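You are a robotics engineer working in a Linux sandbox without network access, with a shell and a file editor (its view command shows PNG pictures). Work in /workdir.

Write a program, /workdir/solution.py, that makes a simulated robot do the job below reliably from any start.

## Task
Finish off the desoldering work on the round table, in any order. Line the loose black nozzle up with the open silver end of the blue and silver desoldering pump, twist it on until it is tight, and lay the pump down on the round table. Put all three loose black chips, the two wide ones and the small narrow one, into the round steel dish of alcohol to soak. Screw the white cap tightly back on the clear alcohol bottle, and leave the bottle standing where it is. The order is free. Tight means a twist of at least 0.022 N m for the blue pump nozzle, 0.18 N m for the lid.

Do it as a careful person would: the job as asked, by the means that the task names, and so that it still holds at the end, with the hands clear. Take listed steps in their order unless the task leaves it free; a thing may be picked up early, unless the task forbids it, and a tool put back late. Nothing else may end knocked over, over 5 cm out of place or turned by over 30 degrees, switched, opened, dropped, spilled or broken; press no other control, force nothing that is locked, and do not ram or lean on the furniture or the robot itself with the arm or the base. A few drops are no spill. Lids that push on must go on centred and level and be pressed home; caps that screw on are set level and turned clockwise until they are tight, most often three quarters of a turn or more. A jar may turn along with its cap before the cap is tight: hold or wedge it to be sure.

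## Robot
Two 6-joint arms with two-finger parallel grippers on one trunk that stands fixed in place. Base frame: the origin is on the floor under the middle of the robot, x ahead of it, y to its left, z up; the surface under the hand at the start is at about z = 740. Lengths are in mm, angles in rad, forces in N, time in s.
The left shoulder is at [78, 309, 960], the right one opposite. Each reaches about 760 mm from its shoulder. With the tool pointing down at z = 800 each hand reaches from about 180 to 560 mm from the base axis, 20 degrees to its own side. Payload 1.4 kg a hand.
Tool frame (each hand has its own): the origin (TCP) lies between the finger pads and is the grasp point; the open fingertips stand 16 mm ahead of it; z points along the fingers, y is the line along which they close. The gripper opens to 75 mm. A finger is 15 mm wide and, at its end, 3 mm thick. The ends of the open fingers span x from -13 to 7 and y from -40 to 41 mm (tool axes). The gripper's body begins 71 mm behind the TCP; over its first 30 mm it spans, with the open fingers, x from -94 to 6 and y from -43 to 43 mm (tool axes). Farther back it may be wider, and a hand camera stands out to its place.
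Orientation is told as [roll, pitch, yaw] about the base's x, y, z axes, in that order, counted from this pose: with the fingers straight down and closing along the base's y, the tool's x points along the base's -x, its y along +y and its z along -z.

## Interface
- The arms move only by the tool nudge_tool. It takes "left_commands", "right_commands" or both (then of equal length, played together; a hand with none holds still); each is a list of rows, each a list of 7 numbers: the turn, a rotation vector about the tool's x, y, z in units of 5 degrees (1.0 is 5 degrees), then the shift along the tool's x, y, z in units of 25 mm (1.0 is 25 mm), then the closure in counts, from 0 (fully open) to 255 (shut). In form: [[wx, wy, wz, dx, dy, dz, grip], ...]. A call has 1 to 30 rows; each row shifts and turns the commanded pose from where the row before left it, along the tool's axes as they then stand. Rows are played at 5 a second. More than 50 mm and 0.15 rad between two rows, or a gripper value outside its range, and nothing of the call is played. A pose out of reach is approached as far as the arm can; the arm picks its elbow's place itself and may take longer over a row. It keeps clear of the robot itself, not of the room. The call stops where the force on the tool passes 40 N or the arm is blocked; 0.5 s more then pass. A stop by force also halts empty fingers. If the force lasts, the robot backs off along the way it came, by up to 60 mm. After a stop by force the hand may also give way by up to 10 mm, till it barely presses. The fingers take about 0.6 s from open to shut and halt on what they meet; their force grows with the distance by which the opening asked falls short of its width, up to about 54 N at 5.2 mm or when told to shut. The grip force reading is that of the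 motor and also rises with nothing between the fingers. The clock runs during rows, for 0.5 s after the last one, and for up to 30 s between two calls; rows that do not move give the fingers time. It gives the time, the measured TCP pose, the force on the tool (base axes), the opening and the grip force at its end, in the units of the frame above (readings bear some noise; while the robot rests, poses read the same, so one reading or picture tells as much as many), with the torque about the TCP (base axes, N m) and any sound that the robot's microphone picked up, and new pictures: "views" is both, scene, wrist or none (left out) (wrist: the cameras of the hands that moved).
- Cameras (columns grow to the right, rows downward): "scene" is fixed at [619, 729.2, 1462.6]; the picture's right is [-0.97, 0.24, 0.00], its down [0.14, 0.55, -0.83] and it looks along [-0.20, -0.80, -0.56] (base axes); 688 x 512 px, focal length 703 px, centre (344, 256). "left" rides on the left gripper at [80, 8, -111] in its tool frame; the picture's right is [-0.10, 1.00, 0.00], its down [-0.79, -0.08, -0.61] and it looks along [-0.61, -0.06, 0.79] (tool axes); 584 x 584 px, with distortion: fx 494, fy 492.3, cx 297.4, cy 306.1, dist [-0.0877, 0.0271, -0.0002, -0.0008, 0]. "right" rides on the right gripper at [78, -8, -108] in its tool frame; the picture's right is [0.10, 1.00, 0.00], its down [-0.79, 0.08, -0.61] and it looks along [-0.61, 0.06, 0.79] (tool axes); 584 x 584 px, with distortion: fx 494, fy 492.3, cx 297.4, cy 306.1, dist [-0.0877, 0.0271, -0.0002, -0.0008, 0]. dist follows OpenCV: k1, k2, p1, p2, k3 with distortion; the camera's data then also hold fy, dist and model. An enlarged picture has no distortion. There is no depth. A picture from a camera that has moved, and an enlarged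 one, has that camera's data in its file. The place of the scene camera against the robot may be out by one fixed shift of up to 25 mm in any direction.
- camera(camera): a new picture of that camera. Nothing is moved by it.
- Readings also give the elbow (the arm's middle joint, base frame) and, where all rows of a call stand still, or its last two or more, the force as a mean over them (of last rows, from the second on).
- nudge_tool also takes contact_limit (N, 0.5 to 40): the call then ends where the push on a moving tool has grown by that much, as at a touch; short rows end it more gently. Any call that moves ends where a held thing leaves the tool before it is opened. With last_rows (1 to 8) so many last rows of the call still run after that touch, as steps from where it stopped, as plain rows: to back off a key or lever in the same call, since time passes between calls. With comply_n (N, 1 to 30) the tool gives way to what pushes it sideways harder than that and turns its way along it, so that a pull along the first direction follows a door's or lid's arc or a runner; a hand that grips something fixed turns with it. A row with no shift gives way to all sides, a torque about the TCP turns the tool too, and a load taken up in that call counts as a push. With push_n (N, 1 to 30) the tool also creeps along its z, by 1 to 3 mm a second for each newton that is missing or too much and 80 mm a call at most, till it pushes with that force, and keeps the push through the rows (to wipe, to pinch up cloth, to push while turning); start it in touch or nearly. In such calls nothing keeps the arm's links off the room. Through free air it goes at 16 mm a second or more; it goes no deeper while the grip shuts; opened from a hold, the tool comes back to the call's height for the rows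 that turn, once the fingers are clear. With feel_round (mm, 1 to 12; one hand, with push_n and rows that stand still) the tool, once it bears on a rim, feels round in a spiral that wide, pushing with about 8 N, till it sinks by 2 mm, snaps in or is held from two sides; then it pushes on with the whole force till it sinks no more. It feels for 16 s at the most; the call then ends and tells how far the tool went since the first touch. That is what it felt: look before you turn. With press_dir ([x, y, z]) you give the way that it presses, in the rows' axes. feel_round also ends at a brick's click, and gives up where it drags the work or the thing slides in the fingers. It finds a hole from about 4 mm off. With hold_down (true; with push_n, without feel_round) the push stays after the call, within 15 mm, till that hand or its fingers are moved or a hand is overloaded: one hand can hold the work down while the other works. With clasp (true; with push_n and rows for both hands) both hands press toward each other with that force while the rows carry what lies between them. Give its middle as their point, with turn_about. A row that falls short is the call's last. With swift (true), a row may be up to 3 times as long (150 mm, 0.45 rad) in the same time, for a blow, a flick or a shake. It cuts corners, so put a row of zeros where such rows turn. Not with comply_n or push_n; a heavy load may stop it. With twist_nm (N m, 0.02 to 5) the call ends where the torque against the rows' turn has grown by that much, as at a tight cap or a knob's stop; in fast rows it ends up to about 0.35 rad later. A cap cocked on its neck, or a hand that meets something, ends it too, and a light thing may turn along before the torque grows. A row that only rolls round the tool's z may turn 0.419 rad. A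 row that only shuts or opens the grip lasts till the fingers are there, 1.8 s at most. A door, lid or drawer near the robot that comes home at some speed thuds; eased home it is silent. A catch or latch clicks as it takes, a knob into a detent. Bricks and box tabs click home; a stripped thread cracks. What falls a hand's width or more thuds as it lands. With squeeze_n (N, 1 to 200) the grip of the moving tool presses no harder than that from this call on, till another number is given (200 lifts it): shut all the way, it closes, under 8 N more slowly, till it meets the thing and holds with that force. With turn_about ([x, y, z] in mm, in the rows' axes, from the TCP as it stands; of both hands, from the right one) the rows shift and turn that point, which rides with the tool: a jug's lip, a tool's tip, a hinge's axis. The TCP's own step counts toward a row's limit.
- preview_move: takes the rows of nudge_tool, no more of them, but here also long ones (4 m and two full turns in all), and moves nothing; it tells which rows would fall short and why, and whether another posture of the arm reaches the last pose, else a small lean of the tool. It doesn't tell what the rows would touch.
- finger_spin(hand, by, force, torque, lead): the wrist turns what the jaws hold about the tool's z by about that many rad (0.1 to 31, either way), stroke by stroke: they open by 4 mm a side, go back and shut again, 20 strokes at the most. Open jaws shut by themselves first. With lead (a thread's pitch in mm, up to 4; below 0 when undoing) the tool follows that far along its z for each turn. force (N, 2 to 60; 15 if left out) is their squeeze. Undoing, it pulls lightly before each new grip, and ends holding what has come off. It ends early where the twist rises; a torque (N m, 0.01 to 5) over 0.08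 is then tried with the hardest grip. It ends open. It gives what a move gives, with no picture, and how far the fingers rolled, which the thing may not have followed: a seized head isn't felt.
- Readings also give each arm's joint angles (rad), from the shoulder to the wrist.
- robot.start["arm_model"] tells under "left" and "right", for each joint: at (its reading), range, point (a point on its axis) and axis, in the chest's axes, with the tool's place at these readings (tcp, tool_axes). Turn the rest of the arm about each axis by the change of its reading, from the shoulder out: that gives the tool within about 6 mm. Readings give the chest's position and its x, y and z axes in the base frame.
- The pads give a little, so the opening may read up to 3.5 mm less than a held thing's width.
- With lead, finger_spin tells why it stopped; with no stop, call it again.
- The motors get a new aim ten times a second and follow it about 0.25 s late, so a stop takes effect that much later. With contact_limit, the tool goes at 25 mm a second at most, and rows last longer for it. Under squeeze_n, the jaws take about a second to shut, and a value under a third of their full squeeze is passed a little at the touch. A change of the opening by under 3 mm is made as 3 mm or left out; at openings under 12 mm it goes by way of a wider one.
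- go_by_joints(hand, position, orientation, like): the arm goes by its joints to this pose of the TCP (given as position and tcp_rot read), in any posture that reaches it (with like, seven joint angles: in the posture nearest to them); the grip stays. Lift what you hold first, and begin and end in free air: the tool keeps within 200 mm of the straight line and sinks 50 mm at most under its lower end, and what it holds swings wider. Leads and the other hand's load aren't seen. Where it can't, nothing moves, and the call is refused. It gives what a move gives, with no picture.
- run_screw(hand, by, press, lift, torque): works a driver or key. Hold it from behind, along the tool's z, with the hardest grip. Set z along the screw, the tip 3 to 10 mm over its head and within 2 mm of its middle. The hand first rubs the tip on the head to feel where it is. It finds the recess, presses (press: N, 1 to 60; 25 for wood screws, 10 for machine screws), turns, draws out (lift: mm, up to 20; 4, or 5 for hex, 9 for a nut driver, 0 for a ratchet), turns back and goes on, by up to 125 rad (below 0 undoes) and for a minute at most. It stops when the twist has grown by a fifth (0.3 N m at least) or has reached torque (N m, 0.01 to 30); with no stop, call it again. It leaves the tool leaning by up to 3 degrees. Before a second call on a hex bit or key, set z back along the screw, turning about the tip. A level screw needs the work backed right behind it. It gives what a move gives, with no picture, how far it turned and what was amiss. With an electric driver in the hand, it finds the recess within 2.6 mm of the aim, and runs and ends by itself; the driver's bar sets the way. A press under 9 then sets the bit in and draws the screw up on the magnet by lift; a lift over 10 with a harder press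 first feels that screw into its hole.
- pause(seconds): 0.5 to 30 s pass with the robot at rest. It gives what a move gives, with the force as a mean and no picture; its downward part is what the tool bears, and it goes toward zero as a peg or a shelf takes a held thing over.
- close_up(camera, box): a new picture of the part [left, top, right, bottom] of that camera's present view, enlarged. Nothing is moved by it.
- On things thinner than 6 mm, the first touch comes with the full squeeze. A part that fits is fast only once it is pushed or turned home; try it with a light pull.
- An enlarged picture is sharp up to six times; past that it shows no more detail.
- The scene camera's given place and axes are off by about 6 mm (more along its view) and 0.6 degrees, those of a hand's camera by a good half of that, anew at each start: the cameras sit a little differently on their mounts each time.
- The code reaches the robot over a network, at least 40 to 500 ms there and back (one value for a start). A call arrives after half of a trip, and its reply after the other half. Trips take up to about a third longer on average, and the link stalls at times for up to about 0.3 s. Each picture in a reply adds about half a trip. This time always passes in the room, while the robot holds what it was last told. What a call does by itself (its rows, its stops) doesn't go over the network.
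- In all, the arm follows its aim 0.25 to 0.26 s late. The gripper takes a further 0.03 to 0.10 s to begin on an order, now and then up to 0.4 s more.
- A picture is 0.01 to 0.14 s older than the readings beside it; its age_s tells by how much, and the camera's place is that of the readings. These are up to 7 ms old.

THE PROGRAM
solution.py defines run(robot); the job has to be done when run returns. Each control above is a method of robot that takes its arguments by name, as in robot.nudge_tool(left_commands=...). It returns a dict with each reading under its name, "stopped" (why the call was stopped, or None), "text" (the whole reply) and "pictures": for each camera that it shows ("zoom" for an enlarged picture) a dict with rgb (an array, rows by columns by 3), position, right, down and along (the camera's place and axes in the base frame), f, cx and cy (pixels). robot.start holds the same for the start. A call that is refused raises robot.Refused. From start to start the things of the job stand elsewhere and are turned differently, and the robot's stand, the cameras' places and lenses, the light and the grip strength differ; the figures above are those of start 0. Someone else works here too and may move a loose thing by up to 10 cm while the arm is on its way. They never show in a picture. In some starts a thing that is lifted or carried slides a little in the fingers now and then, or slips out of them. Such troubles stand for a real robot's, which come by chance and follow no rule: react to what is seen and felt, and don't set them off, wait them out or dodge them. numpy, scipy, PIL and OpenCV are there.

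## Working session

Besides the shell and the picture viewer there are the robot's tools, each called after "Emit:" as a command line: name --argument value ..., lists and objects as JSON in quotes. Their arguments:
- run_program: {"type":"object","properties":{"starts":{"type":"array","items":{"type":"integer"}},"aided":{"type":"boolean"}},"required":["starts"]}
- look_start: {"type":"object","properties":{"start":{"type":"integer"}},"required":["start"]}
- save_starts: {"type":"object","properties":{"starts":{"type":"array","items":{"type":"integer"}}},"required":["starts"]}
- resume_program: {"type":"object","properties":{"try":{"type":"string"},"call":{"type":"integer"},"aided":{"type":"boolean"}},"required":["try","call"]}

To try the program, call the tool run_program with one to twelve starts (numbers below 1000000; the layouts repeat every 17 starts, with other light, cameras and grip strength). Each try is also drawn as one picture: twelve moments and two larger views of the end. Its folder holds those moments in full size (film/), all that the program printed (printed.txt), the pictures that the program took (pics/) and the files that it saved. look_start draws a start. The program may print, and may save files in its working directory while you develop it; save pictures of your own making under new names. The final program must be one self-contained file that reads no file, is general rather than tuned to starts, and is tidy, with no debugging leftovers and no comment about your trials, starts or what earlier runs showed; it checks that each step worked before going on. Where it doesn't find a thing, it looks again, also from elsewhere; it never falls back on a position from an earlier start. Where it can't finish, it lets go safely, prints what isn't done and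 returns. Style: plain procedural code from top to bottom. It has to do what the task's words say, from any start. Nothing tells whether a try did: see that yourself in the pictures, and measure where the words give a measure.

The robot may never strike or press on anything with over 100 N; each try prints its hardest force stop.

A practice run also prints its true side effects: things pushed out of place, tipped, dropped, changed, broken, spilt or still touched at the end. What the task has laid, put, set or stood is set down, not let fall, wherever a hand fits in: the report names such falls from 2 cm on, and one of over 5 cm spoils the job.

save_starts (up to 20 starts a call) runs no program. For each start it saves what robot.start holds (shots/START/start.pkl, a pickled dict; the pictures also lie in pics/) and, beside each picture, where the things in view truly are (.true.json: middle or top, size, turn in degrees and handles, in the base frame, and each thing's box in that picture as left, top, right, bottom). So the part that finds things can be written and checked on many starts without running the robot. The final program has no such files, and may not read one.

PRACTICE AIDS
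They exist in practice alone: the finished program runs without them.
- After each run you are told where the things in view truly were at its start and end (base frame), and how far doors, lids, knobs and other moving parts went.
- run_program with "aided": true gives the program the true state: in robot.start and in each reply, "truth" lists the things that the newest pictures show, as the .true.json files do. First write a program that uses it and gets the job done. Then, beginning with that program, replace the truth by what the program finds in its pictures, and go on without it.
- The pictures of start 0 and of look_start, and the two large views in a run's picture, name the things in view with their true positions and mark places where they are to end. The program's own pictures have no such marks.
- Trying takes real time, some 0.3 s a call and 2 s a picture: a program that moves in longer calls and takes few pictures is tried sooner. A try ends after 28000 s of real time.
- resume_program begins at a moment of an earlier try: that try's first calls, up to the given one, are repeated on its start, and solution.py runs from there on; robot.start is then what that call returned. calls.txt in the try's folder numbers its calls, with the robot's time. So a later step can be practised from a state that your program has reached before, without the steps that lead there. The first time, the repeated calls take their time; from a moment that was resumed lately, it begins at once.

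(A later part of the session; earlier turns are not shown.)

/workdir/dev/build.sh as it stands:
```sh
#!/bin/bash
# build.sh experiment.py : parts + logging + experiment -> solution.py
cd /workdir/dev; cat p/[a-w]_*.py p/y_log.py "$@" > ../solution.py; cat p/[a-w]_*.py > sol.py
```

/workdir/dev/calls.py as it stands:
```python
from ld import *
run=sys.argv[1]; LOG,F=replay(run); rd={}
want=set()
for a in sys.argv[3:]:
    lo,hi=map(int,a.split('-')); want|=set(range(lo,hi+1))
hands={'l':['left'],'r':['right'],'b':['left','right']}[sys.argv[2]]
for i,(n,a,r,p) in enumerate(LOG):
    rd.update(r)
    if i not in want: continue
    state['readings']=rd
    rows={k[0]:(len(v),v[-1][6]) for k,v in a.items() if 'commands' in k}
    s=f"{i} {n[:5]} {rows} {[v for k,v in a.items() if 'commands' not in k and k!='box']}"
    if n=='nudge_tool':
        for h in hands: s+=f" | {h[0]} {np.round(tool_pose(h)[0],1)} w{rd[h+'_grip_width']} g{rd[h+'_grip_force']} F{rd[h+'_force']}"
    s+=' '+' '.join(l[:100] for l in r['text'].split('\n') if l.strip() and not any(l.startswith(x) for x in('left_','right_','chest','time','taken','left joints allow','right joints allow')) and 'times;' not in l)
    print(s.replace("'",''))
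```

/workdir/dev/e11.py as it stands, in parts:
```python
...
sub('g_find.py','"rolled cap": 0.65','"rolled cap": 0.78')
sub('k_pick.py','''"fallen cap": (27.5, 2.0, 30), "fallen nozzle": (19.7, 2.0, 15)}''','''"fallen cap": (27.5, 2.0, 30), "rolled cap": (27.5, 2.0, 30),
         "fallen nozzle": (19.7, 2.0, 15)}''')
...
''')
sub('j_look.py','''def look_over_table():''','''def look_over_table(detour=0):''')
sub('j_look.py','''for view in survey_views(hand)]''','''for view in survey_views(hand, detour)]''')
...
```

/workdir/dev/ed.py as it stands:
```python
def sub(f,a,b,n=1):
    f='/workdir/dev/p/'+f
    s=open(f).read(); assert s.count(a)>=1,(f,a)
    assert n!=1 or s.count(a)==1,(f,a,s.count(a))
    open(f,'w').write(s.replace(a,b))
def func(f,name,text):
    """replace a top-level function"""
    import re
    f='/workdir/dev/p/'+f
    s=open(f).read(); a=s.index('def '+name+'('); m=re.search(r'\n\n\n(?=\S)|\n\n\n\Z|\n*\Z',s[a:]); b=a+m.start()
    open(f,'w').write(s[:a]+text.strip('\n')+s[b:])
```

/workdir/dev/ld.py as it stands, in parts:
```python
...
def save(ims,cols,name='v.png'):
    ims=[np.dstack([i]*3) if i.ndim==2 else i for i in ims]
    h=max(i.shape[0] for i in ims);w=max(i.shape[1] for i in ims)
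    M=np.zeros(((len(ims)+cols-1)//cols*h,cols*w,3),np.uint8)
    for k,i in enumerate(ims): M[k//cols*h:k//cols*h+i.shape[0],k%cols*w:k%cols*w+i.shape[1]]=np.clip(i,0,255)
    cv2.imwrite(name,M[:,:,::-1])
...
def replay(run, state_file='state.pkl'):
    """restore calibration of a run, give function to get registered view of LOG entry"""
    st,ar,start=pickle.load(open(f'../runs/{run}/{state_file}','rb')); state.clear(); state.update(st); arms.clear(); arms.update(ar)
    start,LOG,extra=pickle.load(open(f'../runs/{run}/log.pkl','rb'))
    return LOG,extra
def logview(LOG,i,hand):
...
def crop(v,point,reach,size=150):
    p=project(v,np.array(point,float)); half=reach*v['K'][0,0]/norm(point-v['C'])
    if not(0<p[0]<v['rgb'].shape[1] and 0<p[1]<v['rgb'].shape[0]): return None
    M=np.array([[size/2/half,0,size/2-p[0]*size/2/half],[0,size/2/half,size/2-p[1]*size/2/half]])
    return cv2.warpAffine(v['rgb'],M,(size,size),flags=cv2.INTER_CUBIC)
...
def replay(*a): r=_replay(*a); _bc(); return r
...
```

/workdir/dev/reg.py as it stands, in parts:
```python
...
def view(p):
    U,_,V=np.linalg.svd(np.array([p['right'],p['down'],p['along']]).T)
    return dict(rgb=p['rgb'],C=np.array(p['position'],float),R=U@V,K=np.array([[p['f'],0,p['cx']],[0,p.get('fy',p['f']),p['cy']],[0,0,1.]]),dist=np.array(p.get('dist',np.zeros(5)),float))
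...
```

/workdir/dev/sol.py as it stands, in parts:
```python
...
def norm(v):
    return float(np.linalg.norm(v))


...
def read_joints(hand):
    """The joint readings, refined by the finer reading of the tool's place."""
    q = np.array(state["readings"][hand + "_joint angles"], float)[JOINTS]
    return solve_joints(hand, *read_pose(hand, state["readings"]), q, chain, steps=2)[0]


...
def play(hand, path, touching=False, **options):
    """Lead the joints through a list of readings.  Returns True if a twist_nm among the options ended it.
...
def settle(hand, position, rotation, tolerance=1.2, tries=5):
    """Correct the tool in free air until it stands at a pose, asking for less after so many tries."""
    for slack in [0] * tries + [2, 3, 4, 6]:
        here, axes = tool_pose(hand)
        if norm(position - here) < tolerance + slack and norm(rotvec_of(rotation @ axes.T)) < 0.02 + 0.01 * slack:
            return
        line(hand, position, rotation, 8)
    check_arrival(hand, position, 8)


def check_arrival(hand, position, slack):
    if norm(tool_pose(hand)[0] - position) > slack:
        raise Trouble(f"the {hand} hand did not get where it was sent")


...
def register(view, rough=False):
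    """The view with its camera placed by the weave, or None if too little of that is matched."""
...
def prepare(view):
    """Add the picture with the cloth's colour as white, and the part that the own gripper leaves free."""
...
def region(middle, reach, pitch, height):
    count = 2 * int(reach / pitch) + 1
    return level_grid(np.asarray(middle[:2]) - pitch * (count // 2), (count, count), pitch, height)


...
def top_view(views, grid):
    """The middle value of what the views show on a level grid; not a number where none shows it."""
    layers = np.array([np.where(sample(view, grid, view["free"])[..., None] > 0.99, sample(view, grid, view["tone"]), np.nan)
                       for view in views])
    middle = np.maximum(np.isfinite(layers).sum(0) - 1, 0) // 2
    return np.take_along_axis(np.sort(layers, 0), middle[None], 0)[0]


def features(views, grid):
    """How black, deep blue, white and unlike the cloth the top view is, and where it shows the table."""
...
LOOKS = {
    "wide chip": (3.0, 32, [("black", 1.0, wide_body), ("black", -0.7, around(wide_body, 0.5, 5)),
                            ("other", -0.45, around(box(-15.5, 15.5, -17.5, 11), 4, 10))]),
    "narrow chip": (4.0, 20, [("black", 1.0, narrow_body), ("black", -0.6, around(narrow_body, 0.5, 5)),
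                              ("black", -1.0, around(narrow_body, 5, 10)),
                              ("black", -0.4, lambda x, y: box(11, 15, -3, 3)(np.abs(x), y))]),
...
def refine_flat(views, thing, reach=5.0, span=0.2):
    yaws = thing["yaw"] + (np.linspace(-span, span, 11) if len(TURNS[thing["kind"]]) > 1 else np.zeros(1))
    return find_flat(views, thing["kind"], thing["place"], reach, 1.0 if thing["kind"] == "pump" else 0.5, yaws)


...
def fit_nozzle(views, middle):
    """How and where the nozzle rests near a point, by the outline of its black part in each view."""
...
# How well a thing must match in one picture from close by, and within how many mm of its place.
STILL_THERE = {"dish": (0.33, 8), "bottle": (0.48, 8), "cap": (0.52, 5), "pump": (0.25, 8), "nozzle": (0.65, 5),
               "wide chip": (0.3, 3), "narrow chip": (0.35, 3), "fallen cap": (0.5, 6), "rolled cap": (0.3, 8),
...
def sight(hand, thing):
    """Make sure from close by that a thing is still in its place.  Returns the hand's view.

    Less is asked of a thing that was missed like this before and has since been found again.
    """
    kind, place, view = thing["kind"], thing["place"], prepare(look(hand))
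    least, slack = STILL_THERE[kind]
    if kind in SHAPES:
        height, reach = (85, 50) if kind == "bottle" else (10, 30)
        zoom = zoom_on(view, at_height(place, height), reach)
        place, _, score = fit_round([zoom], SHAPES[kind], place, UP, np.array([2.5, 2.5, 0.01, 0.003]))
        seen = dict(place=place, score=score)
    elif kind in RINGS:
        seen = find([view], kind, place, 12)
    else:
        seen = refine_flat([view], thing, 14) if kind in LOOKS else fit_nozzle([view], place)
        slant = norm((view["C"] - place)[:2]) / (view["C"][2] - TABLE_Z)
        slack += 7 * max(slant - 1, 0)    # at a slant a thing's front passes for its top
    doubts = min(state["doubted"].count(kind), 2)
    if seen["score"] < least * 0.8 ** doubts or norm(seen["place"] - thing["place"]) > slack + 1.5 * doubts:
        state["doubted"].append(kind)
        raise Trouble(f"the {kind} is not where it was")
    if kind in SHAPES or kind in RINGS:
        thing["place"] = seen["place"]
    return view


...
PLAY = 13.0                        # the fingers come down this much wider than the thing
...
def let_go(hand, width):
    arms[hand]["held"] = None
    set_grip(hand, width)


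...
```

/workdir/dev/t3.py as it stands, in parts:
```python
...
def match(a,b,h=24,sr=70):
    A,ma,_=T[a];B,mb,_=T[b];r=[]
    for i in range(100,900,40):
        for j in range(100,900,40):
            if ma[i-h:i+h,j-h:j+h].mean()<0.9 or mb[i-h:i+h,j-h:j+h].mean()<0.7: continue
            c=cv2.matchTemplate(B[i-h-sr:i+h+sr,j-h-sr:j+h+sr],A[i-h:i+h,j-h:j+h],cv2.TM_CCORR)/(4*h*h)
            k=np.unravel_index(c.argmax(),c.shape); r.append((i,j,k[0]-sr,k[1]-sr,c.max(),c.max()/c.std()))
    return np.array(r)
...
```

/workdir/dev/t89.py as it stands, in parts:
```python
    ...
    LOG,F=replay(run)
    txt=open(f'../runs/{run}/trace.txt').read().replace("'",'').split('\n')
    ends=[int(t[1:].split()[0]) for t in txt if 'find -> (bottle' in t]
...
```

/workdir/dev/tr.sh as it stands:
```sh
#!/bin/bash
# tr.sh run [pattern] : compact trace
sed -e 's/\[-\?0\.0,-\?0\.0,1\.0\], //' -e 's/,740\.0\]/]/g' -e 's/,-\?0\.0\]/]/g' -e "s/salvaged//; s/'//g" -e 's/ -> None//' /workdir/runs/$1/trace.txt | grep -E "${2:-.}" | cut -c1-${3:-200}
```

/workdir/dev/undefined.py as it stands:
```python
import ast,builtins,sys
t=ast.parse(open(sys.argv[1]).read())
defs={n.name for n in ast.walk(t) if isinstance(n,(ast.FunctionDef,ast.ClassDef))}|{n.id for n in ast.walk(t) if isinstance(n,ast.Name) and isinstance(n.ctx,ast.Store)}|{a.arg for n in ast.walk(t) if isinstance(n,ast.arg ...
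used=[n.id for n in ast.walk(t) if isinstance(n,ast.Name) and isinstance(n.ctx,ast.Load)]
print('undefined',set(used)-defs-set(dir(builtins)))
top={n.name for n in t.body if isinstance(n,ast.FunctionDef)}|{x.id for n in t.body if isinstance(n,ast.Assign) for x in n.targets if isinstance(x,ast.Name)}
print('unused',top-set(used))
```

```bash
cd /workdir/dev; cat p/e_cloth.py; cat ld.py; python3 rs.py 035
```

```text
# ---------------------------------------------------------------- the hand's true pose, from the tablecloth

MAP_PITCH = 0.6
MAP_SIZE = 1200
PATCH = 18


def weave(rgb):
    """The cloth's fine mottle at unit contrast in a picture of the table's plane, and where it shows."""
    colour = rgb.astype(np.float32)
    grey = np.log(colour.mean(2) + 5)
    smooth = blur(colour, 1.7)
    plain = np.abs(blur(grey, 1.5) - blur(grey, 4.2)) < 0.06
    cloth = plain & (smooth.mean(2) > 45) & (smooth[..., 0] > smooth[..., 2])
    cloth = cv2.erode(cloth.astype(np.uint8), np.ones((5, 5))).astype(np.float32)

    def local_mean(image, sigma):
        return blur(image * cloth, sigma) / (blur(cloth, sigma) + 1e-4)

    fine = (local_mean(grey, 0.85) - local_mean(grey, 4.2)) * cloth
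    return fine / np.sqrt(local_mean(fine * fine, 6.5) + 1e-6) * cloth, cloth


def build_map(views):
    """Lay the weave of the views together; later views replace earlier ones."""
    corner = state["table"][:2] - MAP_SIZE * MAP_PITCH / 2
    grid = level_grid(corner, (MAP_SIZE, MAP_SIZE), MAP_PITCH)
    pattern, known = np.zeros((2, MAP_SIZE, MAP_SIZE), np.float32)
    for view in views:
        fine, cloth = weave(sample(view, grid))
        pattern, known = np.where(cloth > 0, fine, pattern), np.maximum(known, cloth)
    state["map"] = dict(grid=grid, pattern=pattern, known=known)


def match_patches(view, search, most):
    """Points of the table as the view places them, and where the map has the same weave."""
    grid, pattern, known = (state["map"][key] for key in ("grid", "pattern", "known"))
    shown = np.argwhere((sample(view, grid[::8, ::8]).max(2) > 45) & (known[::8, ::8] > 0)) * 8
    if len(shown) < 40:
        return np.zeros((0, 3)), np.zeros((0, 3))
    border = PATCH + search
    low, high = np.maximum(shown.min(0), search), np.minimum(shown.max(0), MAP_SIZE - search)
    fine, cloth = weave(sample(view, grid[low[0]:high[0], low[1]:high[1]]))
    cover = cv2.blur(cloth, (2 * PATCH, 2 * PATCH))[PATCH:-PATCH:16, PATCH:-PATCH:16]
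    places = np.argwhere(cover > 0.75) * 16 + PATCH
    seen, mapped = [], []
    for i, j in places[np.unique(np.linspace(0, len(places) - 1, min(most, len(places))).astype(int))]:
        a, b = low + (i, j)
        score = cv2.matchTemplate(pattern[a - border:a + border, b - border:b + border],
                                  fine[i - PATCH:i + PATCH, j - PATCH:j + PATCH], cv2.TM_CCORR)
        k, m = np.unravel_index(score.argmax(), score.shape)
        if score[k, m] > 0.25 * (2 * PATCH) ** 2 and 0 < min(k, m) and max(k, m) < 2 * search:
            shift = [k + peak_offset(*score[k - 1:k + 2, m]) - search, m + peak_offset(*score[k, m - 1:m + 2]) - search, 0]
            seen.append(grid[a, b])
            mapped.append(grid[a, b] + MAP_PITCH * np.array(shift))
    return np.array(seen, float).reshape(-1, 3), np.array(mapped, float).reshape(-1, 3)


def peak_offset(before, peak, after):
    return 0.5 * (after - before) / max(2 * peak - after - before, 1e-9)


def fit_camera(view, points, pixels):
    """The view with its camera placed so that the points fall on the pixels, and what is left over."""
    fit = least_squares(lambda x: np.r_[(project(displaced(view, x), points) - pixels).ravel(), x * 0.02],
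                        np.zeros(6), loss="soft_l1", f_scale=0.3)
    return displaced(view, fit.x), fit.fun[:-6]


def register(view, rough=False):
    """The view with its camera placed by the weave, or None if too little of that is matched."""
    stages = [(100, 2.5, 90), (12, 1.5, 150), (3, 1.0, 250)] if rough else [(20, 1.2, 100), (3, 0.5, 250)]
    for search, tolerance, most in stages:
        seen, mapped = match_patches(view, search, most)
        if len(seen) < 15:
            return None
        agree = cv2.findHomography(seen[:, :2], mapped[:, :2], cv2.RANSAC, tolerance, maxIters=5000)[1].ravel() > 0
        if agree.sum() < 12:
            return None
        points, pixels = mapped[agree], project(view, seen[agree])
        view = fit_camera(view, points, pixels)[0]
    return dict(view, points=points, pixels=pixels) if len(points) >= 25 else None


def look(hand):
    """Take a hand picture and correct the hand's pose by it."""
    arm = arms[hand]
    view = hand_view(hand)
    placed = register(view)
    if placed is None or np.linalg.eigvalsh(np.cov(placed["points"][:, :2].T))[0] < 12 ** 2:
        return view
    position, rotation = tool_pose(hand)
    seen_rotation = placed["R"] @ arm["eye_axes"].T
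    seen_position = placed["C"] - seen_rotation @ arm["eye"]
    arm["fix"] = (arm["fix"][0] + seen_position - position,
                  rotvec_of(seen_rotation @ rotation.T @ turn(arm["fix"][1])))
    return placed


from sol import *
import sol,pickle,json,sys,time,os,glob
np.set_printoptions(precision=2,suppress=True,linewidth=200)
def load(s):
    st,ar,sv,pl=pickle.load(open(f'cal/{s}.pkl','rb'))
    state.clear();state.update(st);arms.clear();arms.update(ar)
    return sv,pl
def truth(s):
    return {t['name']:t for t in json.load(open(f'../shots/{s%17}/pics/000_scene.true.json'))['things']}
STARTS=sorted(int(f[4:-4]) for f in glob.glob('cal/*.pkl'))
def save(ims,cols,name='v.png'):
    ims=[np.dstack([i]*3) if i.ndim==2 else i for i in ims]
    h=max(i.shape[0] for i in ims);w=max(i.shape[1] for i in ims)
    M=np.zeros(((len(ims)+cols-1)//cols*h,cols*w,3),np.uint8)
    for k,i in enumerate(ims): M[k//cols*h:k//cols*h+i.shape[0],k%cols*w:k%cols*w+i.shape[1]]=np.clip(i,0,255)
    cv2.imwrite(name,M[:,:,::-1])
def loadp(s):
    sv,pl=load(s)
    a,b=[prepare(v) for v in sv[1:]],[prepare(dict(v,width=75)) for v in pl]
    state['table']=find_rings(a+b,[(0,283)],state['table'],45,2.0)[0]
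    return a,b
def replay(run, state_file='state.pkl'):
    """restore calibration of a run, give function to get registered view of LOG entry"""
    st,ar,start=pickle.load(open(f'../runs/{run}/{state_file}','rb')); state.clear(); state.update(st); arms.clear(); arms.update(ar)
    start,LOG,extra=pickle.load(open(f'../runs/{run}/log.pkl','rb'))
    return LOG,extra
def logview(LOG,i,hand):
    name,a,r,pics=LOG[i]
    rd={}
    for e in LOG[:i+1]: rd.update(e[2])
    state['readings']=rd
    v=make_view(list(pics.values())[0])
    if hand=='scene': return dict(v,C=state['scene']['C'],R=state['scene']['R'])
    arms[hand]['fix']=(np.zeros(3),np.zeros(3))
    return dict(v,**camera_pose(hand,*tool_pose(hand)),hand=hand,q=read_joints(hand),width=opening(hand))
def pictures(LOG):
    return [(i,e[0],e[1].get('camera')) for i,e in enumerate(LOG) if e[3]]
def draw(v,origin,axis,shape,scale=1,reach=None,gain=1):
    im=cv2.resize(np.clip(v['rgb']*float(gain),0,255).astype(np.uint8),None,fx=scale,fy=scale,interpolation=cv2.INTER_CUBIC)
    P,D=outline(v,origin,axis,shape)
    for p in project(v,P): cv2.circle(im,tuple(int(c) for c in np.round(((p+.5)*scale-.5)*16)),16,(255,0,0),-1,cv2.LINE_AA,4)
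    if reach:
        for p in find_edges(v,P,D,reach)[0]: cv2.circle(im,tuple(int(c) for c in np.round(((p+.5)*scale-.5)*16)),12,(0,255,0),-1,cv2.LINE_AA,4)
    return im
def toned(v):
    t=(v['rgb']/np.percentile(v['rgb'].reshape(-1,3),70,axis=0)).astype(np.float32); return dict(v,tone=t,free=np.ones(t.shape[:2],np.float32))
SETS=sorted(os.path.basename(f)[:-4] for f in glob.glob('set/*.pkl'))
def loadset(name):
    s,st,ar,views=pickle.load(open(f'set/{name}.pkl','rb')); state.clear(); state.update(st); arms.clear(); arms.update(ar)
    return s,[prepare(v) for v in views]
def loadviews(run,name='views.pkl'):
    st,ar,views=pickle.load(open(f'../runs/{run}/{name}','rb')); state.clear(); state.update(st); arms.clear(); arms.update(ar)
    return [prepare(v) for v in views]
def crop(v,point,reach,size=150):
    p=project(v,np.array(point,float)); half=reach*v['K'][0,0]/norm(point-v['C'])
    if not(0<p[0]<v['rgb'].shape[1] and 0<p[1]<v['rgb'].shape[0]): return None
    M=np.array([[size/2/half,0,size/2-p[0]*size/2/half],[0,size/2/half,size/2-p[1]*size/2/half]])
    return cv2.warpAffine(v['rgb'],M,(size,size),flags=cv2.INTER_CUBIC)
_loadset,_loadviews,_replay,_loadp=loadset,loadviews,replay,loadp
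def _bc(): state.setdefault('bare',[])
def loadset(n): r=_loadset(n); _bc(); return r
def loadviews(*a): r=_loadviews(*a); _bc(); return r
def replay(*a): r=_replay(*a); _bc(); return r
def loadp(*a): r=_loadp(*a); _bc(); return r
def logsurvey(LOG,end):
    "views of the look_over_table that ended at call number end"
    P=[p for p in pictures(LOG) if p[0]<end and p[2]][-12:]
    views=[]
    for i,_,h in P:
        v=logview(LOG,i,h)
        views.append(v if h=='scene' else register(v) or v)
    return [prepare(v) for v in views]
75 pk1 cap FFFTT 273° Mz0.26 noz FFFFTT rel 52.0 61.5 50.7 | di64 cap90 bot71 cob86 noz93 pu42 mou71 wi62 na0 | F7 unreg0 
76 pk10 cap FFFTT 269° Mz0.16 noz FFFFTT rel 51.3 58.7 54.8 | di56 cap94 bot66 cob69 noz92 pu45 mou87 wi71 na86 | F13 unreg0 
77 pk1 cap FFFTT 273° Mz0.24 noz FFFTT rel 53.3 57.0 53.7 | di60 cap96 bot69 cob81 noz88 pu44 mou79 wi69 na91 | F10 unreg0 
78 pk5 cap FFFTT 272° Mz0.15 noz FFFTT rel 54.1 55.7 55.0 | di40 cap96 bot70 cob74 noz94 pu43 mou74 wi74 na75 | F10 unreg1 
79 pk4 cap FFFTT 276° Mz0.34 noz FFFTT rel 51.3 51.0 52.7 | di64 cap56 bot71 cob89 noz90 pu44 mou81 wi71 na87 | F9 unreg1 
80 pk34 cap FFFTT 275° Mz0.20 noz FFFTT rel 52.4 51.7 51.0 | di60 cap96 bot67 cob69 noz82 pu42 mou72 wi83 na87 | F10 unreg0 
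81 pk31 cap FFFFFFT 277° Mz0.02 noz FFFTT rel 56.4 56.6 56.6 | di65 cap96 bot71 cob71 noz89 pu45 mou80 wi74 na28 | F11 unreg0 
82 pk1 cap FFFTT 274° Mz0.11 noz FFTT rel 51.5 56.5 56.7 | di59 cap98 bot71 cob83 noz92 pu45 mou73 wi75 na90 | F6 unreg0 
83 pk8 cap FFFTT 278° Mz0.31 noz FFFTT rel 59.1 53.0 54.0 | di65 cap90 bot62 cob93 noz90 pu45 mou65 wi75 na73 | F13 unreg0 
84 pk11 cap FFFTT 273° Mz0.25 noz FFFTT rel 54.3 54.0 56.0 | di60 cap79 bot67 cob86 noz93 pu40 mou65 wi69 na68 | F11 unreg0 
85 pk7 cap FFFTT 272° Mz0.24 noz FFFTT rel 57.2 47.2 55.4 | di63 cap96 bot59 cob90 noz92 pu41 mou81 wi0 na87 | F8 unreg0 
86 pk1 cap FFFTT 273° Mz0.08 noz FFFFTT rel 52.7 52.8 61.4 | di59 cap90 bot59 cob88 noz88 pu41 mou65 wi49 na91 | F7 unreg0 
```

```bash
cd /workdir/dev; python3 calls.py 035_start78 b 258-275; ./tr.sh 035_start78 | awk -F'[][ ]' '$2>=235 && $2<=300' | cut -c1-220; cat ../runs/035_start78/printed.txt
```

```text
258 nudge {r: (1, 119)} [] | l [ 413.5 -115.6  898. ] w18.0 g42.9 F[-0.4, -0.1, -0.2] | r [ 147.5 -496.7 1006.1] w39.6 g0.0 F[0.9, -2.6, 2.4] 
259 nudge {l: (5, 255)} [] | l [ 411.6 -113.8  959.1] w18.0 g43.2 F[-0.9, 2.5, -3.6] | r [ 147.5 -496.5 1006. ] w39.6 g0.1 F[0.3, -3.0, 1.5] 
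260 nudge {l: (30, 255)} [] | l [462.4  -1.3 926.4] w18.0 g42.9 F[-5.4, 5.3, -4.4] | r [ 147.5 -496.3 1005.9] w39.6 g0.0 F[0.6, -2.5, 2.0] 
261 nudge {l: (11, 255)} [] | l [431.6  48.2 962.2] w18.0 g43.1 F[-2.8, 1.8, -1.5] | r [ 147.5 -496.3 1005.9] w39.6 g0.1 F[0.6, -2.7, 1.3] 
262 nudge {l: (10, 255)} [] | l [431.2  48.7 821.7] w18.0 g42.9 F[0.0, -0.7, 1.7] | r [ 147.5 -496.2 1005.9] w39.6 g0.0 F[-0.2, -2.8, 1.9] 
263 camer {} [left] 
264 nudge {l: (6, 255)} [] | l [430.8  45.2 769.2] w18.0 g43.0 F[2.0, -2.4, 0.9] | r [ 147.5 -496.2 1005.8] w39.6 g0.1 F[0.8, -1.9, 1.3] 
265 nudge {l: (1, 255)} [] | l [433.5  45.9 766.5] w18.0 g42.6 F[0.9, -1.2, 2.0] | r [ 147.5 -496.2 1005.8] w39.6 g0.0 F[0.3, -2.7, 1.4] 
266 nudge {l: (1, 255)} [] | l [432.9  45.7 766.4] w18.0 g42.6 F[-3.2, 2.5, 2.3] | r [ 147.5 -496.2 1005.8] w39.6 g0.0 F[0.1, -2.0, 0.4] 
267 nudge {l: (7, 255)} [] | l [433.2  45.9 758.7] w18.0 g43.3 F[-5.1, 2.0, 5.7] | r [ 147.5 -496.2 1005.6] w39.6 g0.0 F[0.7, -2.6, 0.7] 
268 nudge {l: (1, 150)} [200] | l [433.5  47.  755.1] w31.0 g0.0 F[0.6, -0.7, 0.7] | r [ 147.5 -496.2 1005.6] w39.6 g0.2 F[-0.1, 0.0, -0.1] stops so far: 1, the hardest at 40 N stopped in row 1 (left hand): the force on the tool passed its limit at 40 N (the readings are from 
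269 nudge {l: (5, 150)} [] | l [431.4  49.8 811.7] w31.0 g0.1 F[0.2, -0.2, -2.2] | r [ 147.5 -496.2 1005.6] w39.6 g0.0 F[0.0, -0.3, 0.0] stops so far: 1, the hardest at 40 N
270 nudge {l: (6, 150)} [] | l [431.6  51.1 898.3] w31.0 g0.2 F[0.5, 0.2, -1.6] | r [ 147.5 -496.2 1005.6] w39.6 g0.1 F[-0.2, -0.2, 0.0] stops so far: 1, the hardest at 40 N
271 nudge {l: (30, 150)} [] | l [ 168.8  498.4 1006.2] w31.0 g0.2 F[2.0, 3.0, 1.8] | r [ 147.5 -496.2 1005.6] w39.6 g0.0 F[0.0, 0.5, -0.5] stops so far: 1, the hardest at 40 N
272 nudge {l: (4, 150)} [] | l [ 124.9  490.4 1013.1] w31.0 g0.0 F[4.2, 4.7, 2.6] | r [ 147.5 -496.2 1005.6] w39.6 g0.1 F[0.1, 0.9, -0.3] stops so far: 1, the hardest at 40 N
273 nudge {l: (1, 0)} [200] | l [ 125.   490.3 1013. ] w74.9 g0.0 F[1.1, 2.9, 1.0] | r [ 147.5 -496.2 1005.6] w39.6 g0.1 F[0.2, 0.0, 0.0] stops so far: 1, the hardest at 40 N
274 nudge {r: (1, 0)} [200] | l [ 125.   490.3 1013. ] w74.9 g0.2 F[1.7, 2.8, 1.8] | r [ 147.5 -496.2 1005.6] w74.9 g0.0 F[0.0, -0.6, -0.5] stops so far: 1, the hardest at 40 N
275 nudge {r: (19, 0)} [] | l [ 124.8  490.1 1012.9] w74.9 g0.0 F[1.2, 1.8, 1.3] | r [ 452.2 -102.5  821.7] w74.9 g0.1 F[-5.0, -3.4, 0.6] stops so far: 1, the hardest at 40 N
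[238 394.6] twist -> False [-0.6, 0.05] F=[1.5, 0.6, 1.4] Mz=0.07 off=[3.1,-2.1,2.2] yaw=-0.60 []
[242 399.9] fit_round -> [[416.9,-115.8,948.0], [0.01,-0.01,1.0], 0.95] (near, 9.84, 0) d=[0.35,0.35,0.29]
[246 412.8] STOP stopped in row 18 (right hand): the torque grew by the amount asked; the commanded pose is
[246 412.8] twist -> True [-0.6, 0.05] F=[0.1, 0.0, 0.1] Mz=0.01 off=[2.6,-2.6,2.1] yaw=-0.53 []
[250 418.1] fit_round -> [[416.0,-116.3,949.0], [0.01,-0.01,1.0], 0.96] (near, 9.84, 0) d=[0.34,0.75,0.04]
[253 423.4] STOP stopped in row 3 (right hand): the torque grew by the amount asked; the commanded pose is 
[253 423.4] twist -> True [-0.6, 0.05] F=[-0.3, -0.5, 0.3] Mz=-0.02 off=[0.84,0.06,-0.3] yaw=1.28 []
[268 459.6] touch left pump from [1.3,-1.2,12.4] miss [1.6,-1.0,4.7] foot [454.1,67.1,740.7] F [-5.1, 2.0, 5.7]
[269 460.6] STOP stopped in row 1 (left hand): the force on the tool passed its limit at 40 N (the readings
[270 462.2] set_down left 
[275 475.4] best_way (wide chip, [456.4,-105.7], 1.65, 0.89) ... -> [right, -1.57, 0.25] 
[278 481.6] refine_flat -> (wide chip, [456.5,-105.6], 1.65, 0.85) d=[0.11,0.06] dyaw=0.00
[286 489.8] touch right None from [-0.5,0.7,2.9] miss [0.7,-0.6,1.2] foot None F [-2.4, -1.4, 1.8]
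[287 493.0] pick_up RAISED Trouble(the fingers missed the wide chip)
Could not put a wide chip into the dish: the fingers missed the wide chip.
Could not put a wide chip into the dish: the wide chip slipped out of the right hand.
Could not put a wide chip into the dish: the dish is not where it was.
The wide chip left the fingers on its way into the dish and is not on the table: it is taken to lie in the dish.
```

```bash
cd /workdir/dev; python3 - <<'E'
from ld import *
LOG,F=replay('035_start78')
print(LOG[267][2]['text']);print();print(LOG[268][2]['text'])
print(LOG[268][1])
v=LOG[263][3]['left']['rgb']
save([v],1)
E
ls ../runs/035_start78 ../runs/035_start78/film; cat ../runs/035_start78/*.txt | grep -v '^\[' | head -5; sed -n 265,272p ../runs/035_start78/calls.txt | cut -c1-200
```

```text
time_s: 459.6
left_position: [430.9, 26.4, 766.9]
left_tcp_rot: [0.087, 0.004, -2.471]
left_force: [-5.1, 2.0, 5.7]
left_moment: [0.08, -0.01, 0.04]
left_grip_width: 18.0
left_grip_force: 43.3
left_joint angles: [0.724, 0.833, 0.0, 1.527, 0.696, 1.559, -1.745]
left_elbow: [221.3, 157.1, 1137.9]
right_position: [137.2, -495.4, 1008.3]
right_tcp_rot: [0.0, -0.01, -1.197]
right_force: [0.7, -2.6, 0.7]
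right_moment: [0.03, 0.02, 0.04]
right_grip_width: 39.6
right_grip_force: 0.0
right_joint angles: [-1.196, -0.073, 0.0, 1.782, 1.422, 1.571, 0.002]
right_elbow: [59.9, -301.1, 1223.1]
left joints allow a turn about the tool's z of: [0.175, -3.84]
chest position: [-0.1, -0.0, 960.1]
chest axes: [[1.0, 0.0, 0.0001], [0.0, 1.0, 0.0], [-0.0001, 0.0, 1.0]]

time_s: 460.6
left_position: [431.3, 27.5, 763.3]
left_tcp_rot: [0.08, 0.0, -2.468]
left_force: [0.6, -0.7, 0.7]
left_mean force: [-5.42, 3.42, 6.35]
left_moment: [0.0, 0.06, 0.0]
left_grip_width: 31.0
left_grip_force: 0.0
left_joint angles: [0.723, 0.845, 0.0, 1.518, 0.698, 1.557, -1.744]
left_elbow: [223.1, 156.0, 1134.8]
right_position: [137.2, -495.4, 1008.3]
right_tcp_rot: [0.002, -0.01, -1.197]
right_force: [-0.1, 0.0, -0.1]
right_mean force: [0.37, -2.29, 1.04]
right_moment: [-0.01, 0.03, 0.01]
right_grip_width: 39.6
right_grip_force: 0.2
right_joint angles: [-1.196, -0.073, 0.0, 1.782, 1.422, 1.569, 0.002]
right_elbow: [59.9, -301.1, 1223.1]
left joints allow a turn about the tool's z of: [0.175, -3.84]
chest position: [0.0, -0.0, 960.1]
chest axes: [[1.0, 0.0, 0.0], [0.0, 1.0, 0.0], [0.0, 0.0, 1.0]]
stops so far: 1, the hardest at 40 N
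stopped in row 1 (left hand): the force on the tool passed its limit at 40 N (the readings are from after the stop); the commanded pose is now the measured one
{'left_commands': [[0, 0, 0, 0, 0, 0, 150]], 'squeeze_n': 200}
../runs/035_start78:
calls.txt
film
film.png
log.pkl
pics
printed.txt
solution.py
state.pkl
trace.txt

../runs/035_start78/film:
00_0s.png
01_22s.png
02_89s.png
03_113s.png
04_141s.png
05_206s.png
06_260s.png
07_371s.png
08_465s.png
09_573s.png
10_792s.png
11_877s.png
1 3.2 s nudge_tool
2 7.4 s nudge_tool
3 7.5 s camera
4 7.8 s close_up
5 8.0 s close_up
265 455.9 s nudge_tool
266 456.7 s nudge_tool
267 457.6 s nudge_tool
268 459.6 s nudge_tool
269 460.6 s nudge_tool
270 462.2 s nudge_tool
271 465.0 s nudge_tool
272 471.6 s nudge_tool
```

View /workdir/dev/v.png

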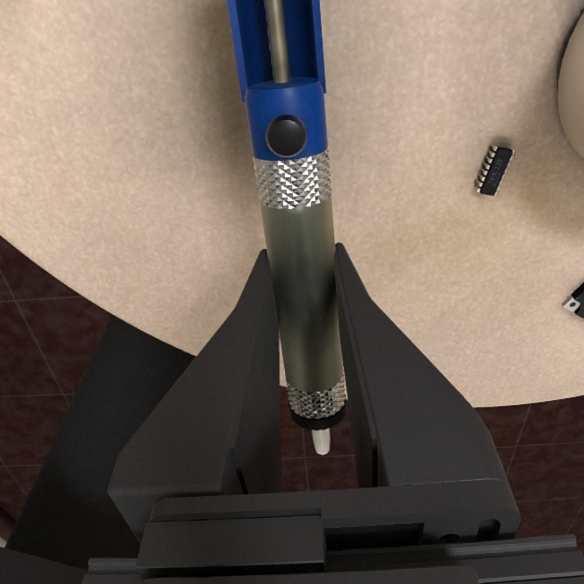

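```bash
cd /workdir/dev; ./tr.sh 035_start81 'narrow|RAISED' 170; cat ../runs/035_start81/printed.txt; python3 - <<'E'
from ld import *
import re
LOG,F=replay('035_start81')
T=open('../runs/035_start81/trace.txt').read().split('\n')
ims=[]
for t in T:
    m=re.match(r"\[(\d+) .*refine_flat -> \(narrow chip, \[(\S+),(\S+),(\S+)\], (\S+), (\S+)\)",t.replace("'",""))
    if m:
        i=int(m.group(1))-1
        h=LOG[i][1]['camera']; v=logview(LOG,i,h); v=register(v) or v
        p=np.array([float(m.group(k)) for k in (2,3,4)])
        print(i,h,p,v['C']-p)
        ims.append(crop(v,p,35,280))
ims.append(cv2.resize(v['rgb'],(280,280)))
save(ims,4)
E
```

```text
[27 62.8] find -> (narrow chip, [504.2,-88.0], 2.32, 0.87) 
[569 964.9] best_way (narrow chip, [504.2,-88.0], 2.32, 0.87) ... -> [right, -1.57, 0.7] 
[572 973.0] refine_flat -> (narrow chip, [497.6,-93.2], 2.4, 0.37) d=[-6.6,-5.2] dyaw=0.08
[572 973.0] pick_up RAISED Trouble(the narrow chip is not where it was)
[598 1036.8] find -> (narrow chip, [504.1,-87.9], 2.36, 0.84) 
[598 1036.8] best_way (narrow chip, [504.1,-87.9], 2.36, 0.84) ... -> [right, -1.32, 0.7] 
[601 1053.1] refine_flat -> (narrow chip, [498.9,-94.0], 2.44, 0.28) d=[-5.2,-6.1] dyaw=0.08
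[601 1053.1] pick_up RAISED Trouble(the narrow chip is not where it was)
[627 1117.3] find -> (narrow chip, [504.0,-87.9], 2.36, 0.87) 
[627 1117.3] best_way (narrow chip, [504.0,-87.9], 2.36, 0.87) ... -> [right, -1.57, 0.7] 
[630 1133.7] refine_flat -> (narrow chip, [497.9,-93.5], 2.4, 0.32) d=[-6.1,-5.6] dyaw=0.04
[630 1133.7] pick_up RAISED Trouble(the narrow chip is not where it was)
[656 1198.1] find -> (narrow chip, [504.1,-87.9], 2.36, 0.84) 
[656 1198.1] best_way (narrow chip, [504.1,-87.9], 2.36, 0.84) ... -> [right, -1.32, 0.7] 
[659 1214.8] refine_flat -> (narrow chip, [498.9,-93.9], 2.44, 0.3) d=[-5.2,-6.0] dyaw=0.08
[659 1214.8] pick_up RAISED Trouble(the narrow chip is not where it was)
[685 1279.4] find -> (narrow chip, [504.1,-87.9], 2.36, 0.86) 
[685 1279.4] best_way (narrow chip, [504.1,-87.9], 2.36, 0.86) ... -> [right, -1.57, 0.7] 
[688 1295.8] refine_flat -> (narrow chip, [498.1,-93.2], 2.44, 0.32) d=[-6.0,-5.3] dyaw=0.08
[688 1295.8] pick_up RAISED Trouble(the narrow chip is not where it was)
[714 1359.7] find -> (narrow chip, [504.1,-87.9], 2.36, 0.87) 
[714 1359.7] best_way (narrow chip, [504.1,-87.9], 2.36, 0.87) ... -> [right, -1.57, 0.55] 
[717 1375.7] refine_flat -> (narrow chip, [504.2,-88.3], 2.56, 0.32) d=[0.09,-0.39] dyaw=0.20
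[726 1389.5] pick_up (narrow chip, [504.1,-87.9], 2.36, 0.87) [right, -1.57, 0.55] w=18.7 foot=[6.0,0.0,17.2]
[739 1409.6] touch right narrow chip from [-0.5,0.3,14.7] miss [0.5,-0.2,1.4] foot [535.6,-24.2,760.5] F [4.7, 2.5, 0.9]
[740 1411.3] touch right narrow chip from [0.5,-0.2,6.4] miss [0.1,1.2,2.5] foot [535.3,-22.8,756.6] F [-0.1, -0.2, 1.9]
Could not put the narrow chip into the dish: the narrow chip is not where it was.
Could not put the narrow chip into the dish: the narrow chip is not where it was.
Could not put the narrow chip into the dish: the narrow chip is not where it was.
Could not put the narrow chip into the dish: the narrow chip is not where it was.
Could not put the narrow chip into the dish: the narrow chip is not where it was.
571 right [497.6 -93.2 740. ] [-90.65 -94.39 109.48]
600 right [498.9 -94.  740. ] [ -56.03 -119.26  109.47]
629 right [497.9 -93.5 740. ] [ -82.21 -101.43  109.21]
658 right [498.9 -93.9 740. ] [ -56.84 -119.28  110.37]
687 right [498.1 -93.2 740. ] [-84.99 -99.85 114.75]
716 right [504.2 -88.3 740. ] [-83.61 -98.54 128.04]
```

View /workdir/dev/v.png

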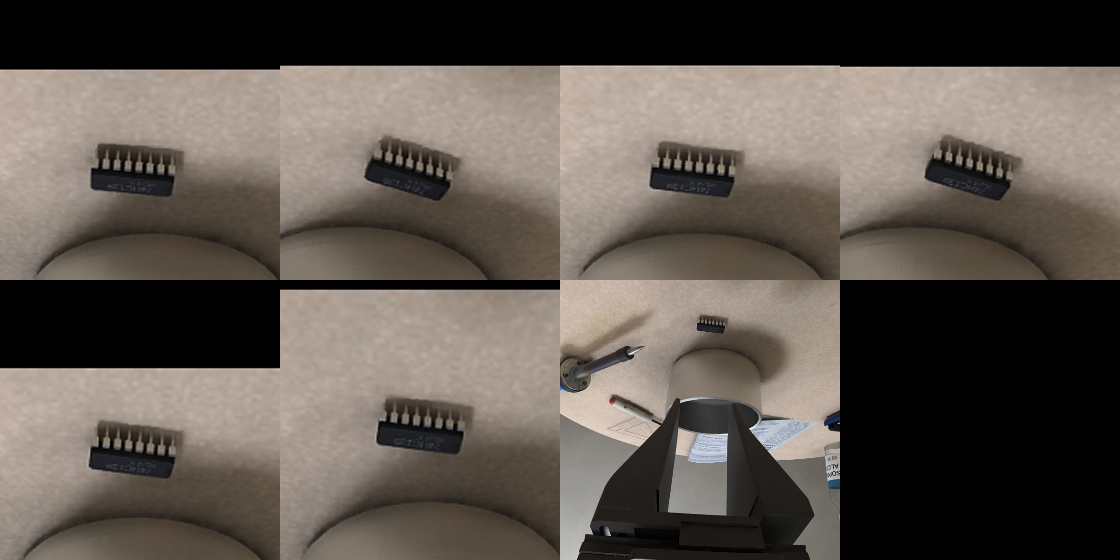

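```bash
cd /workdir/dev; cat > t92.py <<'E'
from ld import *
LOG,F=replay('035_start81')
ims=[]
for i in (571,600,716):
    v=logview(LOG,i,'right'); v=prepare(register(v) or v)
    p=np.array([504.1,-87.9,740])
    g=region(p,22,0.2,4.0); f=features([v],g); t=top_view([v],g)
    print(np.nanpercentile(t.reshape(-1,3),3,axis=0))
    ims+=[np.nan_to_num(t)*200,f['black']*255,f['blue']*255,f['known']*255]
save(ims,4)
E
python3 t92.py
```

```text
[0.13 0.13 0.13]
[0.12 0.12 0.13]
[0.14 0.16 0.18]
```

View /workdir/dev/v.png

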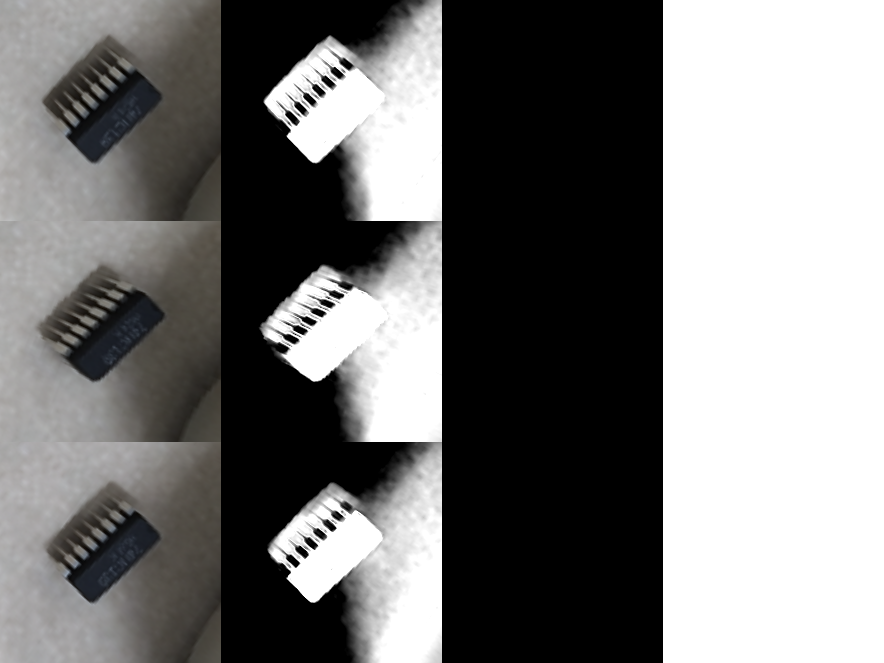

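```bash
cd /workdir/dev; cat > t93.py <<'E'
from ld import *
import re
from multiprocessing import Pool
def job(run):
    out=[]
    try: LOG,F=replay(run)
    except Exception as e: return out
    T=open(f'../runs/{run}/trace.txt').read().split('\n')
    for t in T:
        m=re.match(r"\[(\d+) .*refine_flat -> \(([a-z ]+), \[(\S+),(\S+),(\S+)\], (\S+), (\S+)\) d=\[(\S+),(\S+),\S+\] dyaw=(\S+)",t.replace("'",""))
        if m:
            i=int(m.group(1))-1
            h=LOG[i][1]['camera']; v=logview(LOG,i,h); v=prepare(register(v) or v)
            p=np.array([float(m.group(k)) for k in (3,4,5)])-[float(m.group(8)),float(m.group(9)),0]
            th=dict(kind=m.group(2),place=p,yaw=float(m.group(6))-float(m.group(10)))
            r=[refine_flat([dict(v,tone=v['tone']*g)],th,14) for g in (1,1.3,1.6)]
            out.append((run,i,th['kind'],[(round(x['score'],2),round(norm(x['place']-p),1)) for x in r]))
    return out
runs=[os.path.basename(r) for r in sorted(glob.glob('../runs/03[45]_*'))]
with Pool(8) as P: R=sum(P.map(job,runs),[])
for k in ('wide chip','narrow chip','pump'):
    A=[r for r in R if r[2]==k]
    print(k,len(A))
    for r in sorted(A,key=lambda r:r[3][0][0])[:13 if k!='pump' else 3]: print('  ',r[0],r[1],r[3])
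    print('   worst d of best:',sorted([max(r[3])[1] for r in A])[-8:], sorted([r[3][0][1] for r in A])[-8:])
E
nproc; python3 t93.py; ./tr.sh 035_start79 'pump|RAISED|far, 13.6|unreg' 190
```

```text
2
wide chip 54
   035_start85 272 [(0.0, 12.4), (0.0, 13.6), (0.0, 13.9)]
   034_start69 309 [(0.46, 0.6), (0.7, 0.2), (0.72, 0.2)]
   035_start86 357 [(0.49, 0.2), (0.75, 0.0), (0.73, 0.7)]
   034_start72 252 [(0.55, 0.4), (0.54, 0.2), (0.38, 0.6)]
   035_start75 277 [(0.62, 0.1), (0.61, 0.1), (0.48, 0.6)]
   034_start67 314 [(0.65, 1.1), (0.64, 0.9), (0.59, 0.8)]
   035_start77 270 [(0.69, 0.8), (0.77, 0.4), (0.75, 0.2)]
   035_start84 333 [(0.69, 0.8), (0.65, 0.5), (0.58, 0.4)]
   034_start67 282 [(0.7, 0.4), (0.72, 0.2), (0.65, 0.1)]
   035_start76 354 [(0.71, 0.3), (0.62, 0.3), (0.44, 0.5)]
   035_start79 344 [(0.71, 0.5), (0.75, 0.3), (0.74, 0.2)]
   035_start79 246 [(0.72, 0.1), (0.75, 0.4), (0.72, 0.4)]
   035_start84 303 [(0.73, 0.4), (0.65, 0.3), (0.48, 0.1)]
   worst d of best: [0.6, 0.7, 0.8, 0.8, 0.9, 1.1, 1.2, 13.9] [0.7, 0.8, 0.8, 0.8, 1.1, 1.2, 1.2, 12.4]
narrow chip 31
   035_start75 306 [(0.0, 47.4), (0.0, 47.4), (0.0, 47.4)]
   035_start81 600 [(0.28, 8.0), (0.55, 0.4), (0.78, 0.7)]
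   035_start81 658 [(0.3, 8.0), (0.55, 0.5), (0.78, 0.8)]
   035_start81 629 [(0.32, 8.3), (0.54, 0.8), (0.76, 1.0)]
   035_start81 687 [(0.32, 8.0), (0.56, 0.8), (0.78, 1.1)]
   035_start81 716 [(0.33, 0.4), (0.67, 0.8), (0.85, 1.1)]
   035_start81 571 [(0.37, 8.4), (0.51, 0.7), (0.74, 0.9)]
   034_start64 362 [(0.56, 1.0), (0.79, 1.3), (0.79, 1.3)]
   035_start84 365 [(0.68, 0.7), (0.9, 1.4), (0.91, 1.4)]
   034_start66 358 [(0.71, 0.9), (0.78, 0.7), (0.7, 0.7)]
   035_start83 375 [(0.74, 1.1), (0.84, 1.3), (0.85, 1.6)]
   035_start78 348 [(0.75, 1.0), (0.86, 1.2), (0.86, 1.1)]
   034_start66 316 [(0.81, 1.1), (0.88, 1.6), (0.89, 1.6)]
   worst d of best: [1.1, 1.2, 1.2, 1.3, 1.4, 1.6, 1.6, 47.4] [1.1, 1.2, 8.0, 8.0, 8.0, 8.3, 8.4, 47.4]
pump 24
   034_start64 217 [(0.39, 3.7), (0.3, 3.7), (0.26, 13.0)]
   034_start68 180 [(0.39, 4.8), (0.34, 5.0), (0.29, 12.5)]
   034_start70 165 [(0.4, 3.5), (0.33, 3.7), (0.28, 12.8)]
   worst d of best: [5.2, 5.2, 5.3, 5.5, 5.6, 5.7, 6.3, 7.5] [5.2, 5.2, 5.3, 5.5, 5.6, 5.7, 6.3, 7.5]
[27 53.2] find -> (pump, [418.0,27.3], 0.67, 0.74) 
[33 92.1] fit_round -> [[322.1,73.1], 0.81] (far, 13.6, 15.5) d=[-0.07,-0.45]
[37 96.2] unregistered left
[38 96.2] fit_round -> [[321.2,72.3], 0.56] (far, 13.6, 15.5) d=[-0.9,-0.77]
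[48 111.5] fit_round -> [[2.3,-0.3,19.0], [-0.19,0.01,-0.98], 0.96] (far, 13.6, 15.5) d=[-1.6,-0.1,0.6]
[52 114.2] fit_round -> [[2.2,-0.3,19.1], [-0.18,0.0,-0.98], 0.98] (far, 13.6, 15.5) d=[-0.05,0.03,0.05]
[66 128.7] fit_round -> [[2.2,-0.3,19.1], [-0.18,0.0,-0.98], 0.96] (far, 13.6, 15.5) d=[0.01,0.02]
[138 239.0] best_way (pump, [418.0,27.3], 0.67, 0.74) ... -> [left, 3.14, 0.0] 
[159 279.6] refine_flat -> (pump, [413.5,24.0], 0.67, 0.44) d=[-4.6,-3.3] dyaw=0.00
[168 289.6] pick_up (pump, [418.0,27.3], 0.67, 0.74) [left, 3.14, 0.0] w=17.8 foot=[28.6,-0.0,16.3]
[239 433.5] touch left pump from [-0.6,1.1,5.7] miss [1.4,-2.1,3.5] foot [463.2,105.7,742.0] F [-6.5, 4.4, -0.1]
[254 462.6] pick_up RAISED Trouble(the fingers missed the wide chip)
[282 522.0] find -> (pump, [464.6,105.5], 1.88, 0.69) 
```

```bash
cd /workdir/dev; python3 - <<'E'
from ed import *
sub('k_pick.py','''    check_arrival(hand, position, 8)
    let_go(hand, thing["width"] + PLAY)
''','''    check_arrival(hand, position, 8)
    play(hand, [read_joints(hand)], touching=True)    # stop pressing, or the opened hand would spring down
    let_go(hand, thing["width"] + PLAY)
''')
sub('j_look.py','''        seen = refine_flat([view], thing, 14) if kind in LOOKS else fit_nozzle([view], place)
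''','''        views = (view, dict(view, tone=1.5 * view["tone"]))    # the brighter one serves in a shadow
        seen = max((refine_flat([view], thing, 14) if kind in LOOKS else fit_nozzle([view], place) for view in views),
                   key=lambda match: match["score"])
''')
sub('j_look.py','"pump": (0.25, 8)','"pump": (0.25, 10)')
sub('j_look.py','.count(kind), 2)','.count(kind), 3)')
E
sed -i 's/views = (view, dict(view, tone=1.5 \* view\["tone"\]))    # the brighter one serves in a shadow/shades = (view, dict(view, tone=1.5 * view["tone"]))    # the brighter one serves in a shadow/; s/seen = max((refine_flat(\[view\], thing, 14) if kind in LOOKS else fit_nozzle(\[view\], place) for view in views),/seen = max((refine_flat([shade], thing, 14) if kind in LOOKS else fit_nozzle([shade], place) for shade in shades),/' p/j_look.py
sed -n '/^def sight/,$p' p/j_look.py; ./build.sh; python3 undefined.py sol.py
```

```text
def sight(hand, thing):
    """Make sure from close by that a thing is still in its place.  Returns the hand's view.

    Less is asked of a thing that was missed like this before and has since been found again.
    """
    kind, place, view = thing["kind"], thing["place"], prepare(look(hand))
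    least, slack = STILL_THERE[kind]
    if kind in SHAPES:
        height, reach = (85, 50) if kind == "bottle" else (10, 30)
        zoom = zoom_on(view, at_height(place, height), reach)
        place, _, score = fit_round([zoom], SHAPES[kind], place, UP, np.array([2.5, 2.5, 0.01, 0.003]))
        seen = dict(place=place, score=score)
    elif kind in RINGS:
        seen = find([view], kind, place, 12)
    else:
        shades = (view, dict(view, tone=1.5 * view["tone"]))    # the brighter one serves in a shadow
        seen = max((refine_flat([shade], thing, 14) if kind in LOOKS else fit_nozzle([shade], place) for shade in shades),
                   key=lambda match: match["score"])
        slant = norm((view["C"] - place)[:2]) / (view["C"][2] - TABLE_Z)
        slack += 7 * max(slant - 1, 0)    # at a slant a thing's front passes for its top
    doubts = min(state["doubted"].count(kind), 3)
    if seen["score"] < least * 0.8 ** doubts or norm(seen["place"] - thing["place"]) > slack + 1.5 * doubts:
        state["doubted"].append(kind)
        raise Trouble(f"the {kind} is not where it was")
    if kind in SHAPES or kind in RINGS:
        thing["place"] = seen["place"]
    return view


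undefined set()
unused set()
```

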